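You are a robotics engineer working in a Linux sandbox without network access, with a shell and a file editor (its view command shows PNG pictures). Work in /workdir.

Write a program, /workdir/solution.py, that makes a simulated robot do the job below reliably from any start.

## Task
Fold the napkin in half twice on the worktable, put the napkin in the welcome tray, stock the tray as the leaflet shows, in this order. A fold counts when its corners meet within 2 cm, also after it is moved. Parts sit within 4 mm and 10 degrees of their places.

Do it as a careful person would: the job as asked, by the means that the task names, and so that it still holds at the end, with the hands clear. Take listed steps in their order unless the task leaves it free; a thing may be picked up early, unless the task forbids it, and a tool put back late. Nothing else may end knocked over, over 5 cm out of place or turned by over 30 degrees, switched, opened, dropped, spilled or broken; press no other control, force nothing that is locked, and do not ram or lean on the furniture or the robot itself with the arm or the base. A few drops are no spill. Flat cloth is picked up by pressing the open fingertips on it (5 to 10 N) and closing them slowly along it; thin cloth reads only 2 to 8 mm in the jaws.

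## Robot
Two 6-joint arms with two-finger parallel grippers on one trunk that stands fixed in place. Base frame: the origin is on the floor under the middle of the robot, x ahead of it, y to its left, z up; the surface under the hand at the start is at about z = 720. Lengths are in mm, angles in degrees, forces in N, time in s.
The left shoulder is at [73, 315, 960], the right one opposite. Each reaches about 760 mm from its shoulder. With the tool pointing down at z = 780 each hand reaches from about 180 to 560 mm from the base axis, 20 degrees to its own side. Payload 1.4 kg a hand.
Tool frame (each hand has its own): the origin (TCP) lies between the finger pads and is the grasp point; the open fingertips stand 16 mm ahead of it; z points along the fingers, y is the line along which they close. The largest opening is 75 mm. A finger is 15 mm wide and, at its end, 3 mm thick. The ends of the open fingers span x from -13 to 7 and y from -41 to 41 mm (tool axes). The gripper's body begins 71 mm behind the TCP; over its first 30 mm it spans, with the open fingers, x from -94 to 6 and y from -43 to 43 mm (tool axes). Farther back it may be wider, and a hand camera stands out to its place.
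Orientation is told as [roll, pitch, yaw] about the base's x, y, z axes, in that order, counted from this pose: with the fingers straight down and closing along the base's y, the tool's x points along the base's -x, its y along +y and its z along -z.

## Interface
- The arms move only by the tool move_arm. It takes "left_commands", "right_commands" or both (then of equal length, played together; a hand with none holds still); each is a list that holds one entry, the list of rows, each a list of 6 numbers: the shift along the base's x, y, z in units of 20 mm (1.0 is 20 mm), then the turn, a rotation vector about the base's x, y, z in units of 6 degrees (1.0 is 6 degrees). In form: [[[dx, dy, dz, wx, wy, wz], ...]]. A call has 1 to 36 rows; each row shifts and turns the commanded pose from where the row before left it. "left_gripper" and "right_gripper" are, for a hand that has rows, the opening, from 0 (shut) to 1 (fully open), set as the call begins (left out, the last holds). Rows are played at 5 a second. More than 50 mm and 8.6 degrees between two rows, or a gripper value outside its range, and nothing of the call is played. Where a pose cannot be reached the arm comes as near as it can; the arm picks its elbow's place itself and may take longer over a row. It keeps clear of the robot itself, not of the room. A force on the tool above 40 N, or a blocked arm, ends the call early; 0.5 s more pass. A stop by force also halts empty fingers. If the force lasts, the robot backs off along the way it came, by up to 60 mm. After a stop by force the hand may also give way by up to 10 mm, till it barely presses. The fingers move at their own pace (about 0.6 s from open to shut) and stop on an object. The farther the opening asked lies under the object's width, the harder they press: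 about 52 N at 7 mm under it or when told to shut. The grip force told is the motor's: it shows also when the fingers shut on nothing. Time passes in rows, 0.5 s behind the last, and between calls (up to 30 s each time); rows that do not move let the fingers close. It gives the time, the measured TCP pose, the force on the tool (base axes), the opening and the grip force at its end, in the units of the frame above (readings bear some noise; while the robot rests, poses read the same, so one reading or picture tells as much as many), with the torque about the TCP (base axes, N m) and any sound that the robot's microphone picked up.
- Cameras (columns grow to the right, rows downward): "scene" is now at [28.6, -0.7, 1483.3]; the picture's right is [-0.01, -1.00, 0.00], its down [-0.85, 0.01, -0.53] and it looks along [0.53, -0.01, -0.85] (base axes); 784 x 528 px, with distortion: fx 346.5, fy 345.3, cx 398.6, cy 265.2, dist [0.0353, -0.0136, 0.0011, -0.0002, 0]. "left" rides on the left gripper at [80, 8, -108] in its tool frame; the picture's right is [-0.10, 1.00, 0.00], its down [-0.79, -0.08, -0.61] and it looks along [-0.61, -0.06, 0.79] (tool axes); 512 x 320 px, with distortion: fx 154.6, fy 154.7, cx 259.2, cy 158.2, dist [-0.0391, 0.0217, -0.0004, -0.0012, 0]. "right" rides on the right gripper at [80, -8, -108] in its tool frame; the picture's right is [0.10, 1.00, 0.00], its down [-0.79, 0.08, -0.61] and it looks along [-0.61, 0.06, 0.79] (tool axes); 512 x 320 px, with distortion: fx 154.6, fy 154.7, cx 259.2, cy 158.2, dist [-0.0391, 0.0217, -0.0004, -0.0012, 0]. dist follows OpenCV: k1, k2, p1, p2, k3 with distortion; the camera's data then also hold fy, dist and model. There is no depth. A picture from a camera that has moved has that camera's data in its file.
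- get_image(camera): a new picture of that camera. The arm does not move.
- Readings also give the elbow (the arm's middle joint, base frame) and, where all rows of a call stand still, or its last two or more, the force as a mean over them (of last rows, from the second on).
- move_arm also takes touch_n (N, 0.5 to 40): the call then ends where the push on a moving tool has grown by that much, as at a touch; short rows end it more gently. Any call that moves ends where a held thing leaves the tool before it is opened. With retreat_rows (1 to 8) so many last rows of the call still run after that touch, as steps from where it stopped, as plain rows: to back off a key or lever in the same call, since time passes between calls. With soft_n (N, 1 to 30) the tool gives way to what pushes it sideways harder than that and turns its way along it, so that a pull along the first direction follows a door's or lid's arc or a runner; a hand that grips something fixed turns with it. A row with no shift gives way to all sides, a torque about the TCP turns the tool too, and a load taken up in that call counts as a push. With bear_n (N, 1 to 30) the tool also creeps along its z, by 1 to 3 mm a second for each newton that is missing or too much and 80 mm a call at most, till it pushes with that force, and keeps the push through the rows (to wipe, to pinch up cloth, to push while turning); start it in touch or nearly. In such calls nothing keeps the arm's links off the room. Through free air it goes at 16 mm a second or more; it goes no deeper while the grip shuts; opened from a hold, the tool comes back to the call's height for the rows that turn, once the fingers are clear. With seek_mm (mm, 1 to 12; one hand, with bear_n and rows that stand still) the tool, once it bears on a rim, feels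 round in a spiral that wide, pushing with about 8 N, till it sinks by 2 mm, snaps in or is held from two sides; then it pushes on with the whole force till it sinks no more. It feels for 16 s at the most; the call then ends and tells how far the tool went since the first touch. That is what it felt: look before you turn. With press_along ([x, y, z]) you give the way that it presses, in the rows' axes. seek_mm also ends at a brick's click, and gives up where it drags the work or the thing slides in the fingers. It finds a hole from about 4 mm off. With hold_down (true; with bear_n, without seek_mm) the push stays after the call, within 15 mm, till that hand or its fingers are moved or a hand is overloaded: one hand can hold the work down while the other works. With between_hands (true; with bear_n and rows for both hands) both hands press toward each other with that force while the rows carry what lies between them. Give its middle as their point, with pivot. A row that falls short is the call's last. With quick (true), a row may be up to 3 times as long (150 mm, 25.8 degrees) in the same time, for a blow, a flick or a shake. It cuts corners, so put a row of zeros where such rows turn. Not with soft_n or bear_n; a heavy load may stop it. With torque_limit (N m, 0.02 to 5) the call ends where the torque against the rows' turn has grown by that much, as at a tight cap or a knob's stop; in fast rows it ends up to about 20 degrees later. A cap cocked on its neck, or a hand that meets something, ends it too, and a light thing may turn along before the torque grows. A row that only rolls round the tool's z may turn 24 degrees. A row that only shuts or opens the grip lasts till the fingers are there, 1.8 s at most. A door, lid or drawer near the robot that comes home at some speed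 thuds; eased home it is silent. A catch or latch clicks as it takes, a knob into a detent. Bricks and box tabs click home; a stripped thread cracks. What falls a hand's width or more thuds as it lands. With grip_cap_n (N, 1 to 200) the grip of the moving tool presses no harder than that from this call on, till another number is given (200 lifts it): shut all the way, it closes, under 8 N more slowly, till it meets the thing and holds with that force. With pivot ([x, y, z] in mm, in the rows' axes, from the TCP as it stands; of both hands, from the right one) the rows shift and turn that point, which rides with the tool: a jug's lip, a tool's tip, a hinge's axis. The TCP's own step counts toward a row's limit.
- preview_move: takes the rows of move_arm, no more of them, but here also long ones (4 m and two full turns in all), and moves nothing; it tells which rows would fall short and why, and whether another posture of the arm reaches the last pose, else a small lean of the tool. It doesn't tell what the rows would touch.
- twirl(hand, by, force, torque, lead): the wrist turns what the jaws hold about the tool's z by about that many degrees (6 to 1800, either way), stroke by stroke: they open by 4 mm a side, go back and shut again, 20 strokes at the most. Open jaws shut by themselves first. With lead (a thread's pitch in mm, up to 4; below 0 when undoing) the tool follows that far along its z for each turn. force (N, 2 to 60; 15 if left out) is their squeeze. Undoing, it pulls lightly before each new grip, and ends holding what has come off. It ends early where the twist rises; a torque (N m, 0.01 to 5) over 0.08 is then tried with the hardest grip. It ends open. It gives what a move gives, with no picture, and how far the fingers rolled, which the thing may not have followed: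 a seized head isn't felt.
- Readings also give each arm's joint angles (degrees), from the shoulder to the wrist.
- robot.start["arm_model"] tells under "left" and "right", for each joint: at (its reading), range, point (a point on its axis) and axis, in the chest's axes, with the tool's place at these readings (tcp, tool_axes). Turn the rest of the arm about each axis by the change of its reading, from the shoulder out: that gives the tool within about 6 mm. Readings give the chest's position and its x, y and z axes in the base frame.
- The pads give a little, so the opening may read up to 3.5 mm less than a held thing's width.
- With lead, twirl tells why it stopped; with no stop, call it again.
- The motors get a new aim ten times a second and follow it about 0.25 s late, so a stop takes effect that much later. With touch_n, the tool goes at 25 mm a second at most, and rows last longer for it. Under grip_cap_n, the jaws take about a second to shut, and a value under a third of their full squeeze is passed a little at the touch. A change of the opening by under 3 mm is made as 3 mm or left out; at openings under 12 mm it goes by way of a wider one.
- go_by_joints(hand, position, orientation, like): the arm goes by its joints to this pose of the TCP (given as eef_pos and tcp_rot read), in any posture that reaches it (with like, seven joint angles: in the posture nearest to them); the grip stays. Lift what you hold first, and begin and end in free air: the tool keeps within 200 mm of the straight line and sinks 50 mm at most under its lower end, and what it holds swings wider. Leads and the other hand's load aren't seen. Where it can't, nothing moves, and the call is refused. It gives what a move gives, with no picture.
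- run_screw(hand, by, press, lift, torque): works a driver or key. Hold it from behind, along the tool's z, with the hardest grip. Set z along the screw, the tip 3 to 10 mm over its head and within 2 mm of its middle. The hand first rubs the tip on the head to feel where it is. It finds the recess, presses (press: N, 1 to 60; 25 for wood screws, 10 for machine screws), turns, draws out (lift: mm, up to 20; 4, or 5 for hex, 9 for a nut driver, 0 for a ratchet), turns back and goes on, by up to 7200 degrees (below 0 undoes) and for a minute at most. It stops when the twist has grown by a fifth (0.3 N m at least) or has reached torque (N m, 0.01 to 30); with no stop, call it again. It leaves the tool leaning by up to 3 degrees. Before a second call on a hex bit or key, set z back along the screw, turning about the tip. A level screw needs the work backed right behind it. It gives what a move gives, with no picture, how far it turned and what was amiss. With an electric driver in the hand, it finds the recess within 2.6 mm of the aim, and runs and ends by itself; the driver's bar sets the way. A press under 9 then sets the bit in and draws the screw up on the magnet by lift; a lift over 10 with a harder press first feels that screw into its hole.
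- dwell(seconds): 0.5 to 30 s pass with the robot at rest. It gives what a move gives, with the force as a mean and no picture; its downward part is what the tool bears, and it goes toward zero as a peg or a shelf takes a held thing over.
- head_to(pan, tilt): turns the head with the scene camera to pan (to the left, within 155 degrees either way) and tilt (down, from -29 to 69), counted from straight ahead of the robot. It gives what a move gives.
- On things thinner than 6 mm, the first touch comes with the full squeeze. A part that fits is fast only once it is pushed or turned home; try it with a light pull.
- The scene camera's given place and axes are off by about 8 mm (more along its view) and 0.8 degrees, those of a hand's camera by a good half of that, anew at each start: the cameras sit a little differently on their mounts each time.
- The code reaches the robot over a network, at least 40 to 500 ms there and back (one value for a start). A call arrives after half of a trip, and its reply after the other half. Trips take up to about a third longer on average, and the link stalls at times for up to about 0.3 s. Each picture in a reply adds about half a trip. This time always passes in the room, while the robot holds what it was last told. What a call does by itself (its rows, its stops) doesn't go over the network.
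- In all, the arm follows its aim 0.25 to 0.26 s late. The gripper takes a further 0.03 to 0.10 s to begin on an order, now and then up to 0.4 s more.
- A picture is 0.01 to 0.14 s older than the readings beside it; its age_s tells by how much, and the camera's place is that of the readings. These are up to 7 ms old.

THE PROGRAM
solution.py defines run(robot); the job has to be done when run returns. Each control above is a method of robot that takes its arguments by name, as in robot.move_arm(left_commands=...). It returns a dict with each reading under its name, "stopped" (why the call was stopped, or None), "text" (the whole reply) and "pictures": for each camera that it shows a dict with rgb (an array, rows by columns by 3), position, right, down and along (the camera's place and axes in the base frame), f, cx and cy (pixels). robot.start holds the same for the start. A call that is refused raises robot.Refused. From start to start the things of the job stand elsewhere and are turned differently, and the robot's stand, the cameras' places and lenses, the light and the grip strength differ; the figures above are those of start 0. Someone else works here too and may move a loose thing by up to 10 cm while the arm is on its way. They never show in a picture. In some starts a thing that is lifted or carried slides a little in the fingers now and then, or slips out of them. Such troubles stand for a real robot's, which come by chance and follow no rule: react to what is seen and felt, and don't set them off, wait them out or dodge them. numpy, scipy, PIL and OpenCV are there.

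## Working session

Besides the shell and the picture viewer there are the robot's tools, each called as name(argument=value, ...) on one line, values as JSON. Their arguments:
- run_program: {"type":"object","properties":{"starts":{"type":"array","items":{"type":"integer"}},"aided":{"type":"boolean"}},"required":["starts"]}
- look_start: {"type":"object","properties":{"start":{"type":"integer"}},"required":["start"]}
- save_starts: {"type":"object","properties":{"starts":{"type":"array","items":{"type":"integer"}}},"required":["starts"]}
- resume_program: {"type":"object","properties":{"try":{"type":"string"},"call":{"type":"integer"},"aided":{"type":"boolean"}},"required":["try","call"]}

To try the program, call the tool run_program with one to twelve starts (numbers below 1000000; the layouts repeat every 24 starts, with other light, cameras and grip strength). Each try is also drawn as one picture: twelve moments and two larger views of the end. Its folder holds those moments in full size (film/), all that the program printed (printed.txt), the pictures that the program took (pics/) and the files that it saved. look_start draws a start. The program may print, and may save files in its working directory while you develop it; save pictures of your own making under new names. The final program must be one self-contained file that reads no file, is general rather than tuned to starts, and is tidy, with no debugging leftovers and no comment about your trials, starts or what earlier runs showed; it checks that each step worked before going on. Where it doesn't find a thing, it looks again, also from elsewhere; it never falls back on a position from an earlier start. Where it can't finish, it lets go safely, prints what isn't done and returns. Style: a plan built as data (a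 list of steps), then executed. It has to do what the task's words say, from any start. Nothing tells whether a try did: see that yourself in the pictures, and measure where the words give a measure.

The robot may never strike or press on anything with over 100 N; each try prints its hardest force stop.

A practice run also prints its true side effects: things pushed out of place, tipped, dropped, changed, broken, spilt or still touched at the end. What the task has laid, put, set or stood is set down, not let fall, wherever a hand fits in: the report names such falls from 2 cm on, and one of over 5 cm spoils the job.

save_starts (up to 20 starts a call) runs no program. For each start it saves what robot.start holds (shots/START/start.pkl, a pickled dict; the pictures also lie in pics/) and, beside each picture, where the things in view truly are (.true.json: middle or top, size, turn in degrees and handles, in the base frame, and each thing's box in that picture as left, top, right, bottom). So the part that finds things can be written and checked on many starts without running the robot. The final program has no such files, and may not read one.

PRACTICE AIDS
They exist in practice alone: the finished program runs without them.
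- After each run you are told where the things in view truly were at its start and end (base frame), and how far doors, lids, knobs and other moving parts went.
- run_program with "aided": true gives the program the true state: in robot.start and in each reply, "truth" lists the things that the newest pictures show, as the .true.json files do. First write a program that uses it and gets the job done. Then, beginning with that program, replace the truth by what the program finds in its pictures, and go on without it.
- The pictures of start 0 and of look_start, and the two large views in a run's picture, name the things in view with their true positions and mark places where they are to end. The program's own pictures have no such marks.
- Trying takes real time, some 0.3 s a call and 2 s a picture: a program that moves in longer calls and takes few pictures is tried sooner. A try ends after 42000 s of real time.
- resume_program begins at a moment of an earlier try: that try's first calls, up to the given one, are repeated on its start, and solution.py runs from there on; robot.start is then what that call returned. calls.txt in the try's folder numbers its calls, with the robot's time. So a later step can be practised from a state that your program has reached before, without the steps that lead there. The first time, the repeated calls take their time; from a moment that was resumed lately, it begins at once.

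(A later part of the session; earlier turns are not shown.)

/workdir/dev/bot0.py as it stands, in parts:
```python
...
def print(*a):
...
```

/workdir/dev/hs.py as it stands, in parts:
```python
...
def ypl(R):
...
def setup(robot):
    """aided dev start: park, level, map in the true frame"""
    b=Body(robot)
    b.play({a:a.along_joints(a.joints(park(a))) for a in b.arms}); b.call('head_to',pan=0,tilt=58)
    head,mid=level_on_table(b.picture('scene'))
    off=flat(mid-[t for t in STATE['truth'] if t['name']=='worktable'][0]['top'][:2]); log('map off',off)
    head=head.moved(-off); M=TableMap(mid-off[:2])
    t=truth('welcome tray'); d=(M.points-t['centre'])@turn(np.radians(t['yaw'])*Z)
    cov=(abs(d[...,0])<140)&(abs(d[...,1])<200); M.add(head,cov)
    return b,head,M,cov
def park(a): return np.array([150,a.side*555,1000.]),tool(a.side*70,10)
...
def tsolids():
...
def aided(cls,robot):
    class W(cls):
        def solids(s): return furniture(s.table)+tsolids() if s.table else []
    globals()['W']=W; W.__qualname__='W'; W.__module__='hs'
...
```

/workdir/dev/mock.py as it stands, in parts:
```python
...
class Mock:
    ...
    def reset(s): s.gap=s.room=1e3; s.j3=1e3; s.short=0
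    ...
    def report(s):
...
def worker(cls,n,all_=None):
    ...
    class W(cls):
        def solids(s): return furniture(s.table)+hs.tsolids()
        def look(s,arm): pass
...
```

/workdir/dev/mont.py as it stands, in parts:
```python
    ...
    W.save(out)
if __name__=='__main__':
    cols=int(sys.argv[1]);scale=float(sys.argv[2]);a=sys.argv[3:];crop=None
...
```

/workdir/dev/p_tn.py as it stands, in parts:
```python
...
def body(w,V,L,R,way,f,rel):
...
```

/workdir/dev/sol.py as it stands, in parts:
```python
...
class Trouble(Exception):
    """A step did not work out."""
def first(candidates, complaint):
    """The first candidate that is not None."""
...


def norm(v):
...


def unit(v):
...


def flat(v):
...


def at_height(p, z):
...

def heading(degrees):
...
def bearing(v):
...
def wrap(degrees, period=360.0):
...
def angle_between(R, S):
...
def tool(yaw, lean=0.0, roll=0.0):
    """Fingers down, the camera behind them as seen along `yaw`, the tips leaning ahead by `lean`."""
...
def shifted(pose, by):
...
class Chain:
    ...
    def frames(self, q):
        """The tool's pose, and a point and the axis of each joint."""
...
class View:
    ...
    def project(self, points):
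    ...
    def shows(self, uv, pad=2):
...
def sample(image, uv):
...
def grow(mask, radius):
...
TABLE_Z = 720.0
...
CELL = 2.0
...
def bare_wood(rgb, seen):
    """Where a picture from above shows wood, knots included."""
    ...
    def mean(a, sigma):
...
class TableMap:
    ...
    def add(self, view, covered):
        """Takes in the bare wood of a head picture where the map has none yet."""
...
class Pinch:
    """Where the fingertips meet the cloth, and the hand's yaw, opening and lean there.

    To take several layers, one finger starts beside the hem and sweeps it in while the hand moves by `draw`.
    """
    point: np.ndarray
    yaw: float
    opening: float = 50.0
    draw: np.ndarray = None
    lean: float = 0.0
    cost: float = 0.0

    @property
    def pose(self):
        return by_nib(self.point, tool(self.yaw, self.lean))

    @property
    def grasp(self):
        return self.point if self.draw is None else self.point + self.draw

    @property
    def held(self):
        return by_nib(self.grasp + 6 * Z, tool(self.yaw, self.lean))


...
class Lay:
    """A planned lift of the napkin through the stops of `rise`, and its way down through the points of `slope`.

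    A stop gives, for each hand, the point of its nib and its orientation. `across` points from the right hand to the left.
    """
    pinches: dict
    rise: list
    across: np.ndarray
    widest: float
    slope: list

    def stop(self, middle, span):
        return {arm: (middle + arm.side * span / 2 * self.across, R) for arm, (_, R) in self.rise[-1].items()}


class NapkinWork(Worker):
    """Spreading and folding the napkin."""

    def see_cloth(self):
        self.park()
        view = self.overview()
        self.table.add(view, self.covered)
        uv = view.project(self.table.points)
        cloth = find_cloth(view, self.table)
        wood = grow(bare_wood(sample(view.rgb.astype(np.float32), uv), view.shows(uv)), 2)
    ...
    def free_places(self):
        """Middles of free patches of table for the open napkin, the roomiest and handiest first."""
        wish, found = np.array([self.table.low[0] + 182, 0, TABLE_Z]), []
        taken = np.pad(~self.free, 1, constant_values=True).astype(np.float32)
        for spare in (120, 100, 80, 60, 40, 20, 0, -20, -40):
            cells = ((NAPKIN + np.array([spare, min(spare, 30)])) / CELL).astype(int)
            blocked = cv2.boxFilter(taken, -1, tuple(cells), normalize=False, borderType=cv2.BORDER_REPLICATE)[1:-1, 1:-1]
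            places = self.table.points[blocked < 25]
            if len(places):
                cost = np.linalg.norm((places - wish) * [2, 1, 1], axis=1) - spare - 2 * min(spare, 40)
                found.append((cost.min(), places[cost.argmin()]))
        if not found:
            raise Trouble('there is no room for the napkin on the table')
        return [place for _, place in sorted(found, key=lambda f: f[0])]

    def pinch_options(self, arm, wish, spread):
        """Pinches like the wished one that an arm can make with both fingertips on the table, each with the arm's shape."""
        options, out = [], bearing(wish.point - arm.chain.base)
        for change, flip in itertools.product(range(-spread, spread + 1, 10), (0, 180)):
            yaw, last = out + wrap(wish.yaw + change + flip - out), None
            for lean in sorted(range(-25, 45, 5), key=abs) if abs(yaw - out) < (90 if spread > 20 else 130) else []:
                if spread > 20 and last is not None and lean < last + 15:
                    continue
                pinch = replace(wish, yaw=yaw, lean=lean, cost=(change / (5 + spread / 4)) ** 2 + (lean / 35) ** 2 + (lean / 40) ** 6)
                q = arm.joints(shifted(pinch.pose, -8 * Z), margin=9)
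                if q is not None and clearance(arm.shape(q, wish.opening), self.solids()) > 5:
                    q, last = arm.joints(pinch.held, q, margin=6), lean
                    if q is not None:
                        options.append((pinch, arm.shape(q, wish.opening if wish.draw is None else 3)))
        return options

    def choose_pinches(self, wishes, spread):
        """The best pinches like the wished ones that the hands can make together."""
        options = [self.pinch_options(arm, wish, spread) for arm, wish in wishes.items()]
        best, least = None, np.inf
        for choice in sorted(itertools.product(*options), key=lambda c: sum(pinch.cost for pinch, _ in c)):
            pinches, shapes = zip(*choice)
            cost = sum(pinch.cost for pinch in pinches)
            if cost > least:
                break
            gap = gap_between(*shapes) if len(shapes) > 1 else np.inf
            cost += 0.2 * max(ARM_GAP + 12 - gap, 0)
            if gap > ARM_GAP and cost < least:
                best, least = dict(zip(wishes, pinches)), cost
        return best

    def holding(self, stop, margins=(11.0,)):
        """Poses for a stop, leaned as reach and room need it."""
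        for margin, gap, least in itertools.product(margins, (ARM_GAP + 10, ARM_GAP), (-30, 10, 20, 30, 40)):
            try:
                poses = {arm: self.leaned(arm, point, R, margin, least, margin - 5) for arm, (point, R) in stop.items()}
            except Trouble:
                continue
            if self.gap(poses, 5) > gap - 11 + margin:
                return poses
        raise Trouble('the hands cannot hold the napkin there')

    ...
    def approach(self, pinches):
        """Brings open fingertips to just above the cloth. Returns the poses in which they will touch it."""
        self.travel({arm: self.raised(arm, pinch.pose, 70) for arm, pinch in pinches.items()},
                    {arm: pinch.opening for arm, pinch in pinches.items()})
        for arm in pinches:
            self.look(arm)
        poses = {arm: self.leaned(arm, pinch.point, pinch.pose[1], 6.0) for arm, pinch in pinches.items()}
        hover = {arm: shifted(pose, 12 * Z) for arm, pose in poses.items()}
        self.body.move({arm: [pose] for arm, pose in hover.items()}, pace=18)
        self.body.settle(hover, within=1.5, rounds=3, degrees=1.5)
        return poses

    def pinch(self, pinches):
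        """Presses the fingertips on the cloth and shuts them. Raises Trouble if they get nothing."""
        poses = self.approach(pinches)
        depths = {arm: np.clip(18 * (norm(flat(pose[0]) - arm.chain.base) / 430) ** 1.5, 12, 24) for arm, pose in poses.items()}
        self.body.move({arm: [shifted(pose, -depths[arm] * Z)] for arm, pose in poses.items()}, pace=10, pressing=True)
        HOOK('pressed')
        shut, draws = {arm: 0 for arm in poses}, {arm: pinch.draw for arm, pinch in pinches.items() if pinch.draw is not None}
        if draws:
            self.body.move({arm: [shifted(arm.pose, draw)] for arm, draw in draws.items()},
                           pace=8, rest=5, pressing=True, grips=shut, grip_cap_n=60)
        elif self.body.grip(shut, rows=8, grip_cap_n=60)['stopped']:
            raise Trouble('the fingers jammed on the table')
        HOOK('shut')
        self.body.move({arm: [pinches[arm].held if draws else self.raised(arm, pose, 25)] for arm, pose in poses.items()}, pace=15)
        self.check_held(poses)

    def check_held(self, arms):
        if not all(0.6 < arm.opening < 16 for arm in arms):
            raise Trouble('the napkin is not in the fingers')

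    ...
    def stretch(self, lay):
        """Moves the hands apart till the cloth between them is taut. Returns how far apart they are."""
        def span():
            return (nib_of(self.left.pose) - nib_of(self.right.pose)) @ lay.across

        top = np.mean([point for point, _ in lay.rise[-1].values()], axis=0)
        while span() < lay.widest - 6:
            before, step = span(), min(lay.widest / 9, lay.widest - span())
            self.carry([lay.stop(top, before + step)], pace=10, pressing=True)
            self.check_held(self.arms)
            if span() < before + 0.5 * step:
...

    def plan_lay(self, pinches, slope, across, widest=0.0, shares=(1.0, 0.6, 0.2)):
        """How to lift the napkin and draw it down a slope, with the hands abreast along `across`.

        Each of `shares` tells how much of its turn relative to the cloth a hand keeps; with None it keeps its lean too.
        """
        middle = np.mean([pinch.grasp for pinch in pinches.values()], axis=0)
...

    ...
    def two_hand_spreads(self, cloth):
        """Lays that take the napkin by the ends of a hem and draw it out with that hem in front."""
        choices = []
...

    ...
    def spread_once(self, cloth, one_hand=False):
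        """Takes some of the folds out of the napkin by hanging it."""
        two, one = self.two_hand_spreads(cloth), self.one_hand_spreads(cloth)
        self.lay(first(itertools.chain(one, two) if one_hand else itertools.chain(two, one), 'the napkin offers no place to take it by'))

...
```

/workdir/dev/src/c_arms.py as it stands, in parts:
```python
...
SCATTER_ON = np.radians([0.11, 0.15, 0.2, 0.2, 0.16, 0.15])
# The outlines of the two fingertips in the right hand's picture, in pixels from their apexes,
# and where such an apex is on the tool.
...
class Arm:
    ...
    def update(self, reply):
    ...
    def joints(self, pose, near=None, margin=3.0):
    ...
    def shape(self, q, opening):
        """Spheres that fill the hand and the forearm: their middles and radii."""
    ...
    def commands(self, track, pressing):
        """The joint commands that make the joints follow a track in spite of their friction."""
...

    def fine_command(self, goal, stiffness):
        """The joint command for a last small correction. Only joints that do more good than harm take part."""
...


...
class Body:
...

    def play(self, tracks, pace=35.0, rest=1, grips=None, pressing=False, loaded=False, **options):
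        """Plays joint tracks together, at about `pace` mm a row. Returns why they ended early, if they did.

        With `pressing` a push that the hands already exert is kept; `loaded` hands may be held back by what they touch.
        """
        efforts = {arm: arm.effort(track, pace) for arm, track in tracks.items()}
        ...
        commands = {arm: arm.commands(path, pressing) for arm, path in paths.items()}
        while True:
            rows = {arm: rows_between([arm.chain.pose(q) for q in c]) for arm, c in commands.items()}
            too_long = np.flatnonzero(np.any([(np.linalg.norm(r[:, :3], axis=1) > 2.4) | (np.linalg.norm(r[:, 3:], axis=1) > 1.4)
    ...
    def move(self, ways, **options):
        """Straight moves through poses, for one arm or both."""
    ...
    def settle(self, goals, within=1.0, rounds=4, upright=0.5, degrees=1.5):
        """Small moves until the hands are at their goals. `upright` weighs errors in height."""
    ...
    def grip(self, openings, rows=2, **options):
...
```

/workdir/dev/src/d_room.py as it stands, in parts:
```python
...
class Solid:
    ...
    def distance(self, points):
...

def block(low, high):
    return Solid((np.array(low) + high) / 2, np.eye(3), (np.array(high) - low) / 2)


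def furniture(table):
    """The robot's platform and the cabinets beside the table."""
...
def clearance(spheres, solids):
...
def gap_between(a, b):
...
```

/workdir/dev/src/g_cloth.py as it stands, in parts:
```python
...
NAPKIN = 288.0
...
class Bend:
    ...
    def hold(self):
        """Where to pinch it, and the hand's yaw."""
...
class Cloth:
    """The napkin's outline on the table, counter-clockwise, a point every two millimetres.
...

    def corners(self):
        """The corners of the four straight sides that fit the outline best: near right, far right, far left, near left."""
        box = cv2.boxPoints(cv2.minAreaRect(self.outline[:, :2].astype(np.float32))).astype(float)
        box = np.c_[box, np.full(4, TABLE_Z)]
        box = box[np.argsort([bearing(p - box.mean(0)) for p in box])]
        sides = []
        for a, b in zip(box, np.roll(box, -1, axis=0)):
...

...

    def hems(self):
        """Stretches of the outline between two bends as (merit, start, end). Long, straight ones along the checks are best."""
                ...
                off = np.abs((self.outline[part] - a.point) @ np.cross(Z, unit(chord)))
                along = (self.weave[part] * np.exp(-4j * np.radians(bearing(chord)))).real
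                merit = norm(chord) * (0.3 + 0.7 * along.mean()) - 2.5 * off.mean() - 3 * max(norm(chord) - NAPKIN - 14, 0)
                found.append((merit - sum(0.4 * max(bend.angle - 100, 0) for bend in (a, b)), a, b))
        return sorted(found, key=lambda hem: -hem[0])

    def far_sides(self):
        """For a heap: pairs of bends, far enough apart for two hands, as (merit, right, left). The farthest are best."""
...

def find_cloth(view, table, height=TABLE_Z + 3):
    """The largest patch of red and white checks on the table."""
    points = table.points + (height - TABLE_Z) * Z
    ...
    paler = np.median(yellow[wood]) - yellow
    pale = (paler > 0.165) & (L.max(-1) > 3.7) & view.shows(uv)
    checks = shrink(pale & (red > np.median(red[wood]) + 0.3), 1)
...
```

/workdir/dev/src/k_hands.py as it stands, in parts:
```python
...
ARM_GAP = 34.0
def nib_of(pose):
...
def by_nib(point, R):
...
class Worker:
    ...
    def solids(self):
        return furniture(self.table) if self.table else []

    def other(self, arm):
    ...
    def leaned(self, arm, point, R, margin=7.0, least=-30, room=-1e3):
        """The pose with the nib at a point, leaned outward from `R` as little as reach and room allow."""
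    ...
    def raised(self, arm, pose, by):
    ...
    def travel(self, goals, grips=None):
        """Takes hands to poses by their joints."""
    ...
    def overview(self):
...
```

```bash
cd /workdir/runs; grep -h "SEE" 018_*/log.txt 019_*/log.txt 029_*/log.txt 037_*/log.txt 038_*/log.txt | sed 's/^\[[^]]*\] SEE//' | awk '{print}' | cut -c1-120 | grep -v "area 0.[2-7]. .*spread" | head -60; cat ../dev/t23.py | head -30
```

```text
 spread area 0.2 sides [121. 145.  86. 135.] true 0.2 [88, 141, 112, 94, 69, 176]
 spread area 0.59 sides [241. 230. 148. 251.] true 0.57 [253, 289, 204, 91, 263, 330]
 spread area 0.57 sides [221. 240. 146. 226.] true 0.56 [233, 290, 165, 95, 246, 317]
 spread area 0.54 sides [170. 279. 189. 195.] true 0.53 [231, 263, 175, 79, 241, 296]
 spread area 0.55 sides [232. 270. 152. 231.] true 0.55 [219, 290, 170, 87, 257, 294]
 spread area 0.55 sides [230. 270. 155. 232.] true 0.55 [219, 290, 170, 87, 257, 294]
 spread area 0.57 sides [262. 206. 251. 157.] true 0.57 [205, 280, 160, 98, 278, 263]
 spread area 0.2 sides [121. 149.  88. 132.] true 0.2 [88, 141, 112, 94, 69, 176]
 spread area 0.51 sides [161. 345. 157. 214.] true 0.51 [291, 242, 90, 123, 312, 193]
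 spread area 0.42 sides [133. 159. 146. 227.] true 0.44 [267, 282, 142, 252, 134, 311]
 spread area 0.52 sides [239. 206. 240. 131.] true 0.52 [221, 282, 153, 107, 254, 300]
 spread area 0.57 sides [173. 309. 187. 235.] true 0.59 [288, 256, 129, 140, 310, 295]
 spread area 0.93 sides [318. 230. 217. 331.] true 0.88 [281, 284, 253, 283, 398, 380]
 spread area 0.2 sides [120. 150.  84. 131.] true 0.2 [88, 141, 112, 94, 69, 176]
 spread area 0.84 sides [309. 256. 215. 317.] true 0.83 [271, 295, 291, 141, 259, 404]
 spread area 0.94 sides [280. 270. 278. 289.] true 0.94 [282, 281, 269, 292, 401, 394]
 spread area 0.2 sides [120. 147.  87. 134.] true 0.2 [88, 141, 112, 94, 69, 176]
 spread area 0.67 sides [259. 192. 170. 299.] true 0.64 [252, 294, 230, 90, 266, 334]
 spread area 0.93 sides [279. 288. 275. 268.] true 0.91 [287, 274, 275, 275, 393, 393]
 fold1 area 0.49 sides [144. 290. 143. 277.] true 0.5 [284, 264, 28, 17, 266, 283]
 fold2 area 0.3 sides [128. 140. 198. 162.] true 0.31 [185, 35, 178, 59, 35, 202]
 spread area 0.2 sides [122. 147.  86. 133.] true 0.2 [88, 141, 112, 94, 69, 176]
 spread area 0.56 sides [229. 204. 151. 233.] true 0.56 [174, 284, 236, 138, 199, 310]
 spread area 0.53 sides [198. 235. 155. 206.] true 0.54 [165, 271, 208, 138, 190, 302]
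    c=w.see_cloth(); STATE['pics'][-1]['cloth']=c; log('SEE',tag,'area',round(c.area/NAPKIN**2,2),'sides',c.sides().roun
 spread area 0.2 sides [121. 146.  87. 134.] true 0.2 [88, 141, 112, 94, 69, 176]
 spread area 0.55 sides [173. 389. 183. 200.] true 0.55 [291, 292, 118, 146, 367, 186]
 spread area 0.53 sides [175. 389. 183. 187.] true 0.52 [285, 291, 132, 151, 366, 174]
 spread area 0.51 sides [140. 314. 182. 205.] true 0.51 [290, 294, 162, 164, 367, 159]
 spread area 0.53 sides [185. 382. 190. 167.] true 0.52 [288, 294, 167, 151, 364, 163]
 spread area 0.53 sides [192. 380. 199. 150.] true 0.51 [288, 288, 192, 159, 363, 146]
 spread area 0.48 sides [193. 374. 188. 132.] true 0.47 [270, 272, 213, 172, 343, 111]
 spread area 0.2 sides [121. 165.  85. 120.] true 0.2 [88, 141, 112, 94, 69, 176]
 spread area 0.8 sides [294. 221. 193. 307.] true 0.79 [280, 263, 288, 76, 272, 340]
 spread area 0.8 sides [287. 225. 207. 317.] true 0.79 [276, 270, 289, 98, 266, 362]
    c=w.see_cloth(); STATE['pics'][-1]['cloth']=c; log('SEE',tag,'area',round(c.area/NAPKIN**2,2),'sides',c.sides().roun
 spread area 0.2 sides [122. 143.  86. 137.] true 0.2 [88, 141, 112, 94, 69, 176]
 spread area 0.37 sides [150. 170. 134. 213.] true 0.36 [169, 251, 71, 100, 182, 258]
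 spread area 0.36 sides [154. 199. 134. 202.] true 0.35 [171, 256, 69, 99, 184, 261]
 spread area 0.41 sides [139. 181. 159. 234.] true 0.41 [174, 277, 108, 111, 217, 269]
 spread area 0.41 sides [139. 183. 160. 233.] true 0.41 [174, 277, 108, 111, 217, 269]
 spread area 0.69 sides [254. 192. 268. 231.] true 0.68 [242, 245, 166, 217, 306, 311]
 spread area 0.95 sides [279. 271. 281. 291.] true 0.95 [291, 266, 276, 286, 386, 404]
 flat area 0.94 sides [280. 270. 278. 289.] true 0.94 [282, 281, 269, 292, 401, 394]
 fold1 area 0.51 sides [147. 293. 147. 287.] true 0.5 [7, 9, 290, 290, 294, 286]
 flat area 0.94 sides [280. 270. 278. 289.] true 0.94 [282, 281, 269, 292, 401, 394] [ 1.  1. 11.  4.]
 fold1 area 0.5 sides [295. 143. 285. 144.] true 0.49 [8, 10, 288, 289, 294, 282] [ 2.  3.  4. 11.]
 flat area 0.94 sides [280. 270. 278. 289.] true 0.94 [282, 281, 269, 292, 401, 394] [ 1.  1. 11.  4.]
 half area 0.48 sides [140. 285. 140. 288.] true 0.5 [4, 9, 287, 292, 290, 289] [1. 1. 9. 1.]
 fold2 area 0.24 sides [150. 138. 134. 140.] true 0.24 [4, 60, 53, 26, 54, 29] [1. 1. 2. 3.]
 half area 0.5 sides [295. 143. 284. 144.] true 0.49 [8, 10, 288, 289, 294, 282] [ 2.  3.  4. 11.]
 fold2 area 0.27 sides [139. 151. 157. 151.] true 0.26 [28, 5, 36, 26, 27, 35] [1. 1. 1. 6.]
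from mock import *
import time
np.set_printoptions(precision=0,suppress=True,linewidth=200)
def job(n):
    w,m=worker(NapkinWork,n); out=[]
    P=w.table.points; w.free=np.min([x.distance(P+10*Z) for x in hs.tsolids()]+[x.distance(P+2*Z) for x in hs.tsolids()],axis=0)>3
    w.park(); c=w.free_places()[0]; R=turn(.05*Z*(-1)**n); lines=[[c+144*u,c-144*u] for u in (R[:,0],R[:,1])]; o=f'{n} c {c[:2]}'
    for again in (True,False):
        t=time.time(); m.reset()
        try:
            lay=first(w.folds(lines,again),'none'); t1=time.time()-t; end=at_height(lay.slope[-1],720); way=unit(flat(end-lay.slope[0]))
            o+=f' | {[(round(x.yaw),x.lean) for x in lay.pinches.values()]} th{bearing(lay.across):.0f} way{bearing(way):.0f} at{(end-72*way)[:2]} {t1:.0f}s '
            w.lay(lay); w.park(); o+=m.report()[:-5] if m.gap<20 or m.room<4 or m.short else ''; lines=[[end-144*way,end]]
        except Trouble as e: o+=f' TROUBLE {e} {time.time()-t:.0f}s'; break
    return o
from multiprocessing import Pool
print('\n'.join(Pool(2).map(job,[int(a) for a in sys.argv[1:]])))
```

```bash
cd /workdir/dev; cp -r src src_old2
python - <<'E'
import re
p='src/c_arms.py'; s=open(p).read()
s=s.replace("""# The outlines of the two fingertips""","""# How far a joint gives way, in radians for a newton millimetre.
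GIVE = np.radians([0.72, 0.72, 0.72, 3.0, 3.2, 3.0]) / 1000
# The outlines of the two fingertips""",1)
s=s.replace("""    def fine_command(self, goal, stiffness):""","""    def strain(self, q, force):
        \"\"\"How far the joint commands must lead for the tool to push with a force.\"\"\"
        at, _, P, A = self.chain.frames(q)
        return GIVE * (np.cross(A, at - P) @ force)

    def fine_command(self, goal, stiffness):""",1)
s=s.replace("def play(self, tracks, pace=35.0, rest=1, grips=None, pressing=False, loaded=False, **options):","def play(self, tracks, pace=35.0, rest=1, grips=None, push=None, pressing=False, loaded=False, **options):")
s=s.replace("""        With `pressing` a push that the hands already exert is kept; `loaded` hands may be held back by what they touch.
""","""        The force `push` is built up in the rows of `rest`. With `pressing` a push that the hands already exert is kept.
        `loaded` hands may be held back by what they touch.
""")
s=s.replace("""        while True:
            rows = {arm: rows_between""","""        if push is not None:
            for arm, c in commands.items():
                c[-rest:] += np.linspace(0, 1, rest + 1)[1:, None] * arm.strain(tracks[arm][-1], push)
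        while True:
            rows = {arm: rows_between""",1)
open(p,'w').write(s)

p='src/d_room.py'; s=open(p).read()
s=s.replace("""

def block(""","""
    def corners(self):
        return self.centre + (np.array(list(itertools.product((-1, 1), repeat=3))) * self.half) @ self.axes.T


def block(""",1)
s+='''

def hidden(view, table, solids):
    """The cells of the map that solids hide from a camera."""
    mask = np.zeros(table.known.shape, np.uint8)
    for solid in solids:
        d = solid.corners() - view.p
        cells = ((view.p + d * (TABLE_Z - view.p[2]) / d[:, 2:])[:, :2] - table.low) / CELL
        cv2.fillConvexPoly(mask, cv2.convexHull(np.round(cells[:, ::-1]).astype(np.int32)), 1)
    return mask > 0
'''
open(p,'w').write(s)

p='src/g_cloth.py'; s=open(p).read()
s=s.replace('def find_cloth(view, table, height=TABLE_Z + 3):\n    """The largest patch of red and white checks on the table."""','def find_cloth(view, table, ignored, height=TABLE_Z + 3):\n    """The largest patch of red and white checks on the table, outside the `ignored` cells."""')
s=s.replace("pale = (paler > 0.165) & (L.max(-1) > 3.7) & view.shows(uv)","pale = (paler > 0.165) & (L.max(-1) > 3.7) & view.shows(uv) & ~ignored")
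s=s.replace("""    def hems(self):""","""    def alignment(self, indices, way):
        \"\"\"How well the checks beside these points of the outline follow a direction, from -1 to 1.\"\"\"
        return (self.weave.take(indices, mode='wrap') * np.exp(-4j * np.radians(bearing(way)))).real.mean()

    def squareness(self, bend):
        \"\"\"How much a bend looks like one of the napkin's own corners, from 0 to 1.\"\"\"
        steps = np.arange(4, 24)
        aligned = min(self.alignment(bend.index + steps, bend.ahead), self.alignment(bend.index - steps, bend.behind))
        return np.clip(aligned / 0.6, 0, 1) * np.clip((35 - abs(bend.angle - 88)) / 20, 0, 1)

    def hems(self):""",1)
s=s.replace("""                along = (self.weave[part] * np.exp(-4j * np.radians(bearing(chord)))).real
                merit = norm(chord) * (0.3 + 0.7 * along.mean()) - 2.5 * off.mean() - 3 * max(norm(chord) - NAPKIN - 14, 0)
                found.append((merit - sum(0.4 * max(bend.angle - 100, 0) for bend in (a, b)), a, b))""","""                merit = norm(chord) * (0.3 + 0.7 * self.alignment(part, chord)) - 2.5 * off.mean()
                merit += sum(50 * self.squareness(bend) - 0.4 * max(bend.angle - 100, 0) for bend in (a, b))
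                found.append((merit - 3 * max(norm(chord) - NAPKIN - 14, 0), a, b))""")
open(p,'w').write(s)
E
cat > src/m_napkin.py <<'E'
# ---------------------------------------------------------------- handling the napkin

HALF = NAPKIN / 2
RIDGE_INSET = 17.0
RIDGE_OPENING = 44.0
PRESS = 8.0
P = dict(aop=44, ain=15, bop=36, bin=17, z=9, h=60, fwd=10, blift=14, wide=6, side=-1, drag=250, knee=0.72, hang=122,
         sweep=30, sop=56, lift=150, along=0, inset=24)


@dataclass
class Pinch:
    """Where the fingertips meet the cloth, and the hand's yaw, opening and lean there."""
    point: np.ndarray
    yaw: float
    opening: float = 50.0
    lean: float = 0.0
    cost: float = 0.0

    @property
    def pose(self):
        return by_nib(self.point, tool(self.yaw, self.lean))


@dataclass
class Lay:
    """A planned lift of the napkin through the stops of `rise`, and its way down through the points of `slope`.

    A stop gives, for each hand, the point of its nib and its orientation. `across` points from the right hand to the left.
    """
    pinches: dict
    rise: list
    across: np.ndarray
    widest: float
    slope: list

    def stop(self, middle, span):
        return {arm: (middle + arm.side * span / 2 * self.across, R) for arm, (_, R) in self.rise[-1].items()}


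def slope(start, end, hanging):
    """The way down for cloth that hangs this far under the fingers, so that it trails behind them from its first touch."""
    return [start + (end - start) * t + height * Z
            for t, height in ((0, hanging + 45), (0, hanging + 15), (0.42, P['knee'] * hanging), (0.88, 0.1 * hanging + 4), (1, 6))]


class ClothWork(Worker):
    """Pinching, hanging and laying cloth."""

    grips = ()

    def see_cloth(self):
        self.park()
        view = self.overview()
        self.table.add(view, self.covered)
        uv = view.project(self.table.points)
        cloth = find_cloth(view, self.table, grow(hidden(view, self.table, self.things()), 1))
        wood = grow(bare_wood(sample(view.rgb.astype(np.float32), uv), view.shows(uv)), 2)
        self.free = (wood | grow(cloth.mask, 5)) & ~self.covered
        return cloth

    def is_free(self, middle, way, long, wide):
        d = (self.table.points[::3, ::3] - middle) @ np.array([way, np.cross(Z, way)]).T
        inside = (np.abs(d) < [long / 2, wide / 2]).all(-1)
        return (inside & ~self.free[::3, ::3]).sum() < 4

    def pinch_options(self, arm, wish, spread, leans):
        """Pinches like the wished one that an arm can make with both fingertips on the table, each with the arm's shape."""
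        options, out = [], bearing(wish.point - arm.chain.base)
        for change, flip in itertools.product(range(-spread, spread + 1, 10), (0, 180)):
            yaw, last = out + wrap(wish.yaw + change + flip - out), None
            for lean in sorted(leans, key=abs) if abs(yaw - out) < (90 if spread > 20 else 130) else []:
                if spread > 20 and last is not None and lean < last + 15:
                    continue
                cost = (change / (5 + spread / 4)) ** 2 + (lean / 35) ** 2 + (lean / 36) ** 6 + (abs(yaw - out) / 100) ** 4
                pinch = replace(wish, yaw=yaw, lean=lean, cost=cost)
                q = arm.joints(shifted(pinch.pose, -8 * Z), margin=9)
                if q is not None and clearance(arm.shape(q, wish.opening), self.solids()) > 5:
                    last = lean
                    options.append((pinch, arm.shape(q, wish.opening)))
        return options

    def choose_pinches(self, wishes, spread, leans=range(-25, 41, 5)):
        """The best pinches like the wished ones that the hands can make together."""
        options = [self.pinch_options(arm, wish, spread, leans) for arm, wish in wishes.items()]
        best, least = None, np.inf
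        for choice in sorted(itertools.product(*options), key=lambda c: sum(pinch.cost for pinch, _ in c)):
            pinches, shapes = zip(*choice)
            cost = sum(pinch.cost for pinch in pinches)
            if cost > least:
                break
            gap = gap_between(*shapes) if len(shapes) > 1 else np.inf
            cost += 0.2 * max(ARM_GAP + 12 - gap, 0)
            if gap > ARM_GAP and cost < least:
                best, least = dict(zip(wishes, pinches)), cost
        return best

    def holding(self, stop, margins=(11.0,)):
        """Poses for a stop, leaned as reach and room need it."""
        for margin, gap, least in itertools.product(margins, (ARM_GAP + 10, ARM_GAP), (-30, 10, 20, 30, 40)):
            try:
                poses = {arm: self.leaned(arm, point, R, margin, least, margin - 5) for arm, (point, R) in stop.items()}
            except Trouble:
                continue
            if self.gap(poses, 5) > gap - 11 + margin:
                return poses
        raise Trouble('the hands cannot hold the napkin there')

    def carry(self, stops, **options):
        poses = [self.holding(stop, (11.0, 7.0, 3.0)) for stop in stops]
        self.body.move({arm: [p[arm] for p in poses] for arm in stops[0]}, **options)

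    def approach(self, pinches):
        """Brings open fingertips to just above the cloth. Returns the poses in which they will touch it."""
        self.travel({arm: self.raised(arm, pinch.pose, 70) for arm, pinch in pinches.items()},
                    {arm: pinch.opening for arm, pinch in pinches.items()})
        for arm in pinches:
            self.look(arm)
        poses = {arm: self.leaned(arm, pinch.point, pinch.pose[1], 6.0) for arm, pinch in pinches.items()}
        hover = {arm: shifted(pose, 12 * Z) for arm, pose in poses.items()}
        self.body.move({arm: [pose] for arm, pose in hover.items()}, pace=18)
        self.body.settle(hover, within=1.2, rounds=3, degrees=1.0)
        return poses

    def press(self, poses):
        self.body.move({arm: [shifted(pose, -2 * Z)] for arm, pose in poses.items()}, pace=8, rest=3, push=-PRESS * Z, pressing=True)
        HOOK('pressed', poses)

    def shut(self, arms):
        if self.body.grip({arm: 0 for arm in arms}, rows=8, grip_cap_n=60)['stopped']:
            raise Trouble('the fingers jammed on the table')
        HOOK('shut')

    def pinch(self, pinches):
        poses = self.approach(pinches)
        self.press(poses)
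        self.shut(poses)
        self.body.move({arm: [self.raised(arm, pose, 25)] for arm, pose in poses.items()}, pace=15)

    def check_held(self, arms):
        if not all(0.6 < arm.opening < 20 for arm in arms):
            raise Trouble('the napkin is not in the fingers')

    def let_go(self, arms, opening=30):
        if arms:
            self.grips = [nib_of(arm.pose) for arm in arms]
            self.body.grip({arm: opening for arm in arms}, rows=3)
            self.body.move({arm: [self.raised(arm, arm.pose, 35), self.raised(arm, shifted(arm.pose, 20 * arm.side * Y), 70)]
                            for arm in arms}, pace=20, rest=0)

    def stretch(self, lay):
        """Moves the hands apart till the cloth between them is taut. Returns how far apart they are."""
        def span():
            return (nib_of(self.left.pose) - nib_of(self.right.pose)) @ lay.across

        top = np.mean([point for point, _ in lay.rise[-1].values()], axis=0)
        while span() < lay.widest - 6:
            before, step = span(), min(lay.widest / 9, lay.widest - span())
            self.carry([lay.stop(top, before + step)], pace=10, pressing=True)
            self.check_held(self.arms)
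            if span() < before + 0.5 * step:
                break
        return span()

    def plan_lay(self, pinches, slope, across, widest=0.0, shares=(1.0, 0.6, 0.2)):
        """How to lift the napkin and draw it down a slope, with the hands abreast along `across`.

        Each of `shares` tells how much of its turn relative to the cloth a hand keeps; with None it keeps its lean too.
        """
        middle = np.mean([pinch.point for pinch in pinches.values()], axis=0)
        top = at_height((middle + slope[0]) / 2, slope[0][2])
        line = sum(arm.side * (pinch.point - middle) for arm, pinch in pinches.items())
        spin = wrap(bearing(across) - bearing(line)) if widest else 0.0
        span = widest and np.clip(0.95 * norm(line), min(160, widest - 8), widest - 8)
        for share in shares:
            rise = [{} for _ in range(4)]
            for arm, pinch in pinches.items():
                yaw, lean = pinch.yaw + spin, pinch.lean
                if share:
                    yaw, lean = -arm.side * share * np.clip(-arm.side * yaw, -35, 110), 0
                for stop, t, up in zip(rise, (0.1, 0.4, 0.7, 1), (0.45, 0.75, 0.9, 1)):
                    aside = arm.side * (norm(line) + t * (span - norm(line))) / 2 * heading(bearing(line) + t * spin)
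                    stop[arm] = (middle + (top - middle) * [t, t, up] + aside,
                                 tool(pinch.yaw + t * (yaw - pinch.yaw), pinch.lean + t * (lean - pinch.lean)))
            lay = Lay(pinches, rise, heading(bearing(line) + spin), widest, slope)
            try:
                for stop in [lay.stop(point, apart) for point in slope[::-1] + [top] for apart in {span, widest}] + rise:
                    self.holding(stop)
                return lay
            except Trouble:
                continue
        return None

    def lay(self, lay, take=None):
        """Takes hold of the napkin, hangs it and lays it down again."""
        HOOK('plan', lay.pinches)
        arms = list(lay.pinches)
        try:
            (take or self.pinch)(lay.pinches)
            self.check_held(arms)
            self.carry(lay.rise, pace=22)
            self.check_held(arms)
            span = self.stretch(lay) - lay.widest / 80 if lay.widest else 0
            self.carry([lay.stop(point, span) for point in lay.slope[:2]], pace=22, rest=4, loaded=True)
            HOOK('hang')
            self.carry([lay.stop(point, span) for point in lay.slope[2:]], pace=20, loaded=True)
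            HOOK('down')
        except Trouble:
            self.sink([arm for arm in arms if 0.6 < arm.opening < 20])
            raise
        finally:
            self.let_go([arm for arm in arms if arm.opening < 20 or nib_of(arm.pose)[2] < TABLE_Z + 40])

    def sink(self, arms):
        """Takes hands that still hold cloth down to the middle of the free table, if they can get there."""
        try:
            if arms and max(nib_of(arm.pose)[2] for arm in arms) > TABLE_Z + 45:
                place, middle = self.free_places()[0], np.mean([nib_of(arm.pose) for arm in arms], axis=0)
                self.carry([{arm: (at_height(place + nib_of(arm.pose) - middle, z), arm.pose[1]) for arm in arms}
                            for z in (middle[2], TABLE_Z + 20)], pace=25, loaded=True)
        except Trouble:
            pass

    def free_places(self):
        """Middles of free patches of table for the open napkin, the roomiest and handiest first."""
        wish, found = np.array([self.table.low[0] + 175, 0, TABLE_Z]), []
        taken = np.pad(~self.free, 1, constant_values=True).astype(np.float32)
        for spare in (120, 100, 80, 60, 40, 20, 0, -20, -40):
            cells = ((NAPKIN + np.array([spare, min(spare, 30)])) / CELL).astype(int)
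            blocked = cv2.boxFilter(taken, -1, tuple(cells), normalize=False, borderType=cv2.BORDER_REPLICATE)[1:-1, 1:-1]
            places = self.table.points[blocked < 25]
            if len(places):
                cost = np.linalg.norm((places - wish) * [2, 1, 1], axis=1) - spare - 2 * min(spare, 40)
                found.append((cost.min(), places[cost.argmin()]))
        if not found:
            raise Trouble('there is no room for the napkin on the table')
        return [place for _, place in sorted(found, key=lambda f: f[0])]


class NapkinWork(ClothWork):
    """Spreading and folding the napkin."""

    def long_slope(self, end, way, length):
        """A slope that starts as far back as there is room."""
        room = end[0] - max(self.table.low[0] - 45, 185) if way[0] > 0 else self.table.low[0] + 345 - end[0]
        start = end - way * min(room / abs(way[0]), 1.4 * length)
        return [start + (length + 60) * Z, start + (length + 15) * Z, (start + end) / 2 + (length / 2 + 10) * Z, end + 5 * Z]

    def was_held(self, bend):
        return any(norm(flat(bend.point - grip)) < 65 for grip in self.grips)

    def two_hand_spreads(self, cloth):
        """Lays that take the napkin by the ends of a hem and draw it out with that hem in front."""
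        choices = []
        for merit, start, end in cloth.hems()[:8] if cloth.area > 0.3 * NAPKIN ** 2 else cloth.far_sides():
            if min(start.hold[0][0], end.hold[0][0]) > self.table.low[0] + 15:
                merit -= 250 * (self.was_held(start) and self.was_held(end))
                for side, bends in ((1, (end, start)), (-1, (start, end))):
                    spin = abs(wrap(90 * side - bearing(end.point - start.point)))
                    if spin < 125:
                        choices.append((merit - 0.2 * spin + 25 * side, side, bends))
        for _, side, bends in sorted(choices, key=lambda choice: -choice[0])[:6]:
            pinches = self.choose_pinches({arm: Pinch(*bend.hold) for arm, bend in zip(self.arms, bends)}, 80)
            for place in self.free_places()[:3] if pinches else []:
                yield self.plan_lay(pinches, self.long_slope(place + side * (HALF - 8) * X, side * X, NAPKIN - 14), Y, NAPKIN - 8)

    def one_hand_spreads(self, cloth):
        """Lays that take the napkin by a sharp tip and draw it out along the diagonal."""
        bends = [bend for bend in cloth.bends() if bend.hold[0][0] > self.table.low[0] + 15]
        for bend in sorted(bends, key=lambda bend: bend.angle - 60 * cloth.squareness(bend) + 80 * self.was_held(bend))[:4]:
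            for arm in sorted(self.arms, key=lambda arm: -arm.side * bend.point[1]):
                pinches = self.choose_pinches({arm: Pinch(*bend.hold)}, 80)
                way = heading(45 * arm.side)
                for place in self.free_places()[:3] if pinches else []:
                    yield self.plan_lay(pinches, self.long_slope(place + 160 * way, way, 1.15 * NAPKIN), Y)

    def spread_once(self, cloth, one_hand=False):
        """Takes some of the folds out of the napkin by hanging it."""
        two, one = self.two_hand_spreads(cloth), self.one_hand_spreads(cloth)
        self.lay(first(itertools.chain(one, two) if one_hand else itertools.chain(two, one), 'the napkin offers no place to take it by'))

    def in_order(self, cloth):
        """The napkin's corners, counter-clockwise, with the side that was last held between the second and the third."""
        corners = cloth.corners()
        k = np.linalg.norm((corners + np.roll(corners, -1, axis=0)) / 2 - np.mean(self.grips, axis=0), axis=1).argmin()
        return np.roll(corners, 1 - k, axis=0)

    def lies_open(self, cloth):
        a, b, c, d = self.in_order(cloth)
        return (cloth.area > 0.9 * NAPKIN ** 2 and abs(norm(a - d) - NAPKIN) < 10 and min(norm(b - a), norm(c - d)) > NAPKIN - 22
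                and abs(unit(b - a + c - d)[0]) > 0.85)

    def strip_pinches(self, closed, opened):
        """Pinches at both ends of the line that runs across a strip's middle, from its closed edge to its open one."""
        along = unit(opened - closed)
        wishes = [Pinch(closed + P['ain'] * along, bearing(along), P['aop']), Pinch(opened - P['bin'] * along, bearing(along), P['bop'])]
        return self.choose_pinches(dict(zip(self.arms[::-1] if along[1] > 0 else self.arms, wishes)), 0, range(24, 43, 3))

    def first_folds(self, ends):
        """Lays that take the open napkin by the ends of its middle line, so that its halves hang side by side.

        The strip comes to lie lengthwise in front of the robot.
        """
        left, right = sorted(ends, key=lambda end: -end[1])
        along = unit(right - left)
        pinches = self.choose_pinches({self.left: Pinch(left + RIDGE_INSET * along, bearing(along), RIDGE_OPENING),
                                       self.right: Pinch(right - RIDGE_INSET * along, bearing(along), RIDGE_OPENING)}, 0)
        near, choices = self.table.low[0], []
        for skew, spin, side, x, y in itertools.product(range(0, 46, 15), (1, -1), (1, -1), range(160, 240, 20), range(-140, 141, 20)):
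            across, place = heading(90 + spin * (90 - skew)), np.array([near + x, y, TABLE_Z])
            if x > HALF * (abs(across[0]) + abs(across[1]) / 2) + 15:
                cost = (skew / 20) ** 2 + (y / 100) ** 2 + ((place[0] - 420) / 100) ** 2
                choices.append((cost, across, side * np.cross(across, Z), place))
        for _, across, way, place in sorted(choices, key=lambda choice: choice[0]) if pinches else []:
            end = place + HALF / 2 * way
            if self.is_free(end - 105 * way, way, 250, NAPKIN + 24):
                lay = self.plan_lay(pinches, slope(end - 215 * way, end, HALF - 10), across, norm(right - left) - 2 * RIDGE_INSET + 10, [None])
                if lay and any(self.second_folds(end, end - HALF * way)):
                    yield lay

    def second_folds(self, closed, opened):
        """Lays that take the strip by the ends of the line across its middle."""
        pinches = self.strip_pinches(closed, opened)
        if pinches:
            line = pinches[self.left].point - pinches[self.right].point
            middle, near = (closed + opened) / 2, self.table.low[0]
            for x, y, across in itertools.product((55, 80, 105), (0.5, 1), (Y, unit(line))):
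                way = P['side'] * np.cross(across, Z)
                end = np.array([max(near + x, 300) if P['side'] < 0 else min(near + 345 - x, 640 - x), y * middle[1], TABLE_Z])
                if self.is_free(end - P['drag'] / 2 * way, way, P['drag'] + 20, HALF + 30):
                    yield self.plan_lay(pinches, slope(end - P['drag'] * way, end, P['hang']), across, norm(line) + P['wide'], [None])

    def tent(self, pinches):
        """Takes a ridge across a strip. One hand lifts the closed edge; the other guides the rising ridge, then clamps it."""
        lifter, guide = pinches
        poses = self.approach(pinches)
        self.press({lifter: poses[lifter]})
        self.shut([lifter])
        self.body.settle({guide: shifted(poses[guide], P['z'] * Z)}, upright=1.5, rounds=3)
        inward = unit(pinches[guide].point - pinches[lifter].point)
        self.body.move({lifter: [shifted(poses[lifter], P['h'] * Z + P['fwd'] * inward)]}, pace=10)
        self.check_held([lifter])
        HOOK('tent')
        self.body.move({guide: [shifted(poses[guide], (P['z'] + P['blift']) * Z)]}, pace=8, loaded=True)
        self.shut([guide])

    def fold_once(self, cloth):
        a, b, c, d = self.in_order(cloth)
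        self.lay(first(self.first_folds([a + HALF * unit(b - a), d + HALF * unit(c - d)]), 'there is no room to fold the napkin'))

    def fold_again(self, cloth):
        a, b, c, d = self.in_order(cloth)
        self.lay(first(self.second_folds((b + c) / 2, (a + d) / 2), 'there is no room to fold the napkin again'), self.tent)

    def sweep(self, arm, pinch, inward):
        """Takes all layers at an edge: one finger presses on the cloth, the other gathers the edge against it."""
        poses = self.approach({arm: pinch})
        self.press(poses)
        self.body.move({arm: [shifted(arm.pose, P['shift'] * inward)]}, pace=6, pressing=True)
        self.shut([arm])
        self.body.move({arm: [self.raised(arm, arm.pose, 25)]}, pace=12)
        self.check_held([arm])

    def put_in_tray(self, cloth, tray):
        """Takes the folded napkin by its closed edge and draws it over the rim into the tray."""
        arm, (a, b, c, d) = self.right, self.in_order(cloth)
        inward, edge = unit(a + d - b - c), (b + c) / 2 + P['along'] * unit(c - b)
        wish = Pinch(edge + (P['sweep'] - P['sop'] / 2) * inward, bearing(inward) + 90, P['sop'])
        pinch = first([self.choose_pinches({arm: wish}, 0)], 'the folded napkin is out of reach')[arm]
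        choices = []
        for k in range(4):
            way = heading(tray.yaw + 90 * k)
            end = tray.bed + 84 * way
            spin = wrap(bearing(way) - bearing(-inward))
            for spin in (spin, spin - np.sign(spin) * 360):
                R = tool(pinch.yaw + spin)
                down = [{arm: (point, R)} for point in slope(end - P['tdrag'] * way, end, P['thang'])]
                start, top = at_height(pinch.point, TABLE_Z + P['lift']), down[0][arm][0]
                up = [{arm: (start + t * (top - start), tool(pinch.yaw + t * spin))} for t in np.linspace(0, 0.8, 5)]
                try:
                    poses = [self.holding(stop)[arm] for stop in up + down]
                    choices.append((sum(angle_between(pose[1], stop[arm][1]) for pose, stop in zip(poses, up + down)) + 0.2 * abs(spin), up, down))
                except Trouble:
                    continue
        _, up, down = first(sorted(choices, key=lambda choice: choice[0]), 'the tray is out of reach')
        HOOK('plan', {arm: pinch})
        try:
            self.sweep(arm, pinch, inward)
            self.carry(up + down[:2], pace=18, rest=4)
            self.check_held([arm])
            HOOK('hang')
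            self.carry(down[2:], pace=18, loaded=True)
            HOOK('down')
        finally:
            self.let_go([arm], 26)

P.update(shift=20, tdrag=220, thang=130)
HOOK=lambda *a: None
E
python - <<'E'
p='/workdir/dev/src/k_hands.py'; s=open(p).read()
s=s.replace("""        return furniture(self.table) if self.table else []
""","""        return furniture(self.table) + self.things() if self.table else []
""")
open(p,'w').write(s)
p='/workdir/dev/hs.py'; s=open(p).read()
s=s.replace("        def solids(s): return furniture(s.table)+tsolids() if s.table else []","        def things(s): return tsolids()")
open(p,'w').write(s)
p='/workdir/dev/mock.py'; s=open(p).read()
s=s.replace("        def solids(s): return furniture(s.table)+hs.tsolids()","        def things(s): return hs.tsolids()")
open(p,'w').write(s)
E
python build.py
cat > t31.py <<'E'
from mock import *
import time,types
np.set_printoptions(precision=0,suppress=True,linewidth=200)
def rect(c,way,long,wide):
    n=np.cross(Z,way); C=[c-way*long/2-n*wide/2,c+way*long/2-n*wide/2,c+way*long/2+n*wide/2,c-way*long/2+n*wide/2]
    O=np.concatenate([np.linspace(a,b,int(norm(a-b)/2),endpoint=False) for a,b in zip(C,C[1:]+C[:1])]); return Cloth(O,np.ones(len(O),complex),None)
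def job(n):
    w,m=worker(NapkinWork,n); L=[]
    _l=w.lay
    def lay(l,*a): L.append(l); _l(l,*a)
    w.lay=lay
    Pt=w.table.points; w.free=np.min([x.distance(Pt+10*Z) for x in hs.tsolids()]+[x.distance(Pt+2*Z) for x in hs.tsolids()],axis=0)>3
    w.park(); c=w.free_places()[0]; o=f'{n} c {c[:2]}'; cl=rect(c,heading(3*(-1)**n),288,288); w.grips=[c+140*X]
    t=[t for t in hs.STATE['all'] if t['name']=='welcome tray' and 'top' in t][0]; tray=types.SimpleNamespace(bed=np.array(t['top']),yaw=t['yaw'])
    for k,f in enumerate((w.fold_once,w.fold_again,lambda cl:w.put_in_tray(cl,tray))):
        t=time.time(); m.reset()
        try:
            f(cl); t1=time.time()-t; R=hs.ypl(w.right.pose[1]); w.park()
            if k<2:
                l=L[-1]; end=at_height(l.slope[-1],720); way=unit(flat(end-l.slope[0])); cl=rect(end-72*way,way,144,288/(k+1))
                o+=f' | {[(round(x.yaw),x.lean) for x in l.pinches.values()]} w{bearing(way):.0f} {(end-72*way)[:2]} {t1:.0f}s '
            else: o+=f' | {R} {t1:.0f}s'
            o+=m.report()[:-5] if m.gap<20 or m.room<3 or m.short else ''
        except Trouble as e: o+=f' TROUBLE {e} {time.time()-t:.0f}s'; break
    return o.replace(', ',' ')
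from multiprocessing import Pool
if __name__=='__main__': print('\n'.join(Pool(2).map(job,[int(a) for a in sys.argv[1:]],1)))
E
time python t31.py 0 2 7 9 14 20 8 16
```

```text
0 c [434.  46.] TROUBLE there is no room to fold the napkin 59s
2 c [484.  76.] TROUBLE there is no room to fold the napkin 73s
7 c [ 484. -176.] TROUBLE there is no room to fold the napkin 47s
9 c [564. -98.] TROUBLE there is no room to fold the napkin 0s
14 c [384.  16.] TROUBLE there is no room to fold the napkin 129s
20 c [466. -62.] TROUBLE there is no room to fold the napkin 7s
8 c [ 434. -112.] TROUBLE there is no room to fold the napkin 67s
16 c [384.   0.] TROUBLE there is no room to fold the napkin 154s
real	5m40.085s
user	8m57.729s
sys	0m0.845s
```

```bash
cd /workdir/dev; python - <<'E'
from mock import *
np.set_printoptions(precision=3,suppress=True,linewidth=200)
for n in (0,5):
  m=Mock(n)
  for k,a in m.arms.items():
    c=a.chain
    if n==0 or k=='left': print(k); print(np.c_[c.P,c.A,np.degrees(c.low),np.degrees(c.high)]); print(c.p); print(c.R)
E
```

```text
left
[[  60.     300.     919.1      0.       0.      -1.    -148.     173.   ]
 [  79.965  300.004  960.       0.       1.       0.     -88.     118.   ]
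 [  79.964  299.913 1224.023    0.       1.      -0.       2.     175.   ]
 [  19.957  299.991 1468.993    0.       1.      -0.     -88.      88.   ]
 [ -19.569  300.052 1542.981   -1.       0.      -0.       2.     178.   ]
 [  19.924  264.727 1542.932    0.       1.       0.    -118.     118.   ]]
[  63.92  133.68 1542.97]
[[ 1. -0. -0.]
 [-0. -0. -1.]
 [ 0.  1. -0.]]
right
[[  60.    -300.     919.1      0.       0.       1.    -148.     173.   ]
 [  80.02  -299.955  960.      -0.       1.       0.     -88.     118.   ]
 [  79.995 -299.941 1224.009   -0.       1.      -0.       2.     175.   ]
 [  19.957 -299.924 1468.964   -0.       1.       0.     -88.      88.   ]
 [ -19.527 -299.997 1543.       1.       0.       0.       2.     178.   ]
 [  19.949 -264.736 1543.017   -0.       1.       0.    -118.     118.   ]]
[  63.963 -133.674 1542.965]
[[ 1.  0. -0.]
 [ 0.  0.  1.]
 [ 0. -1.  0.]]
left
[[  60.1    300.3    919.1      0.       0.      -1.    -148.     173.   ]
 [  80.156  300.286  960.      -0.       1.       0.     -88.     118.   ]
 [  80.075  300.293 1223.963   -0.       1.       0.       2.     175.   ]
 [  20.023  300.275 1468.945   -0.       1.       0.     -88.      88.   ]
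 [ -19.558  300.303 1542.949   -1.      -0.      -0.       2.     178.   ]
 [  20.051  265.004 1542.958   -0.       1.       0.    -118.     118.   ]]
[  64.048  133.965 1542.969]
[[ 1.  0.  0.]
 [ 0. -0. -1.]
 [-0.  1. -0.]]
```

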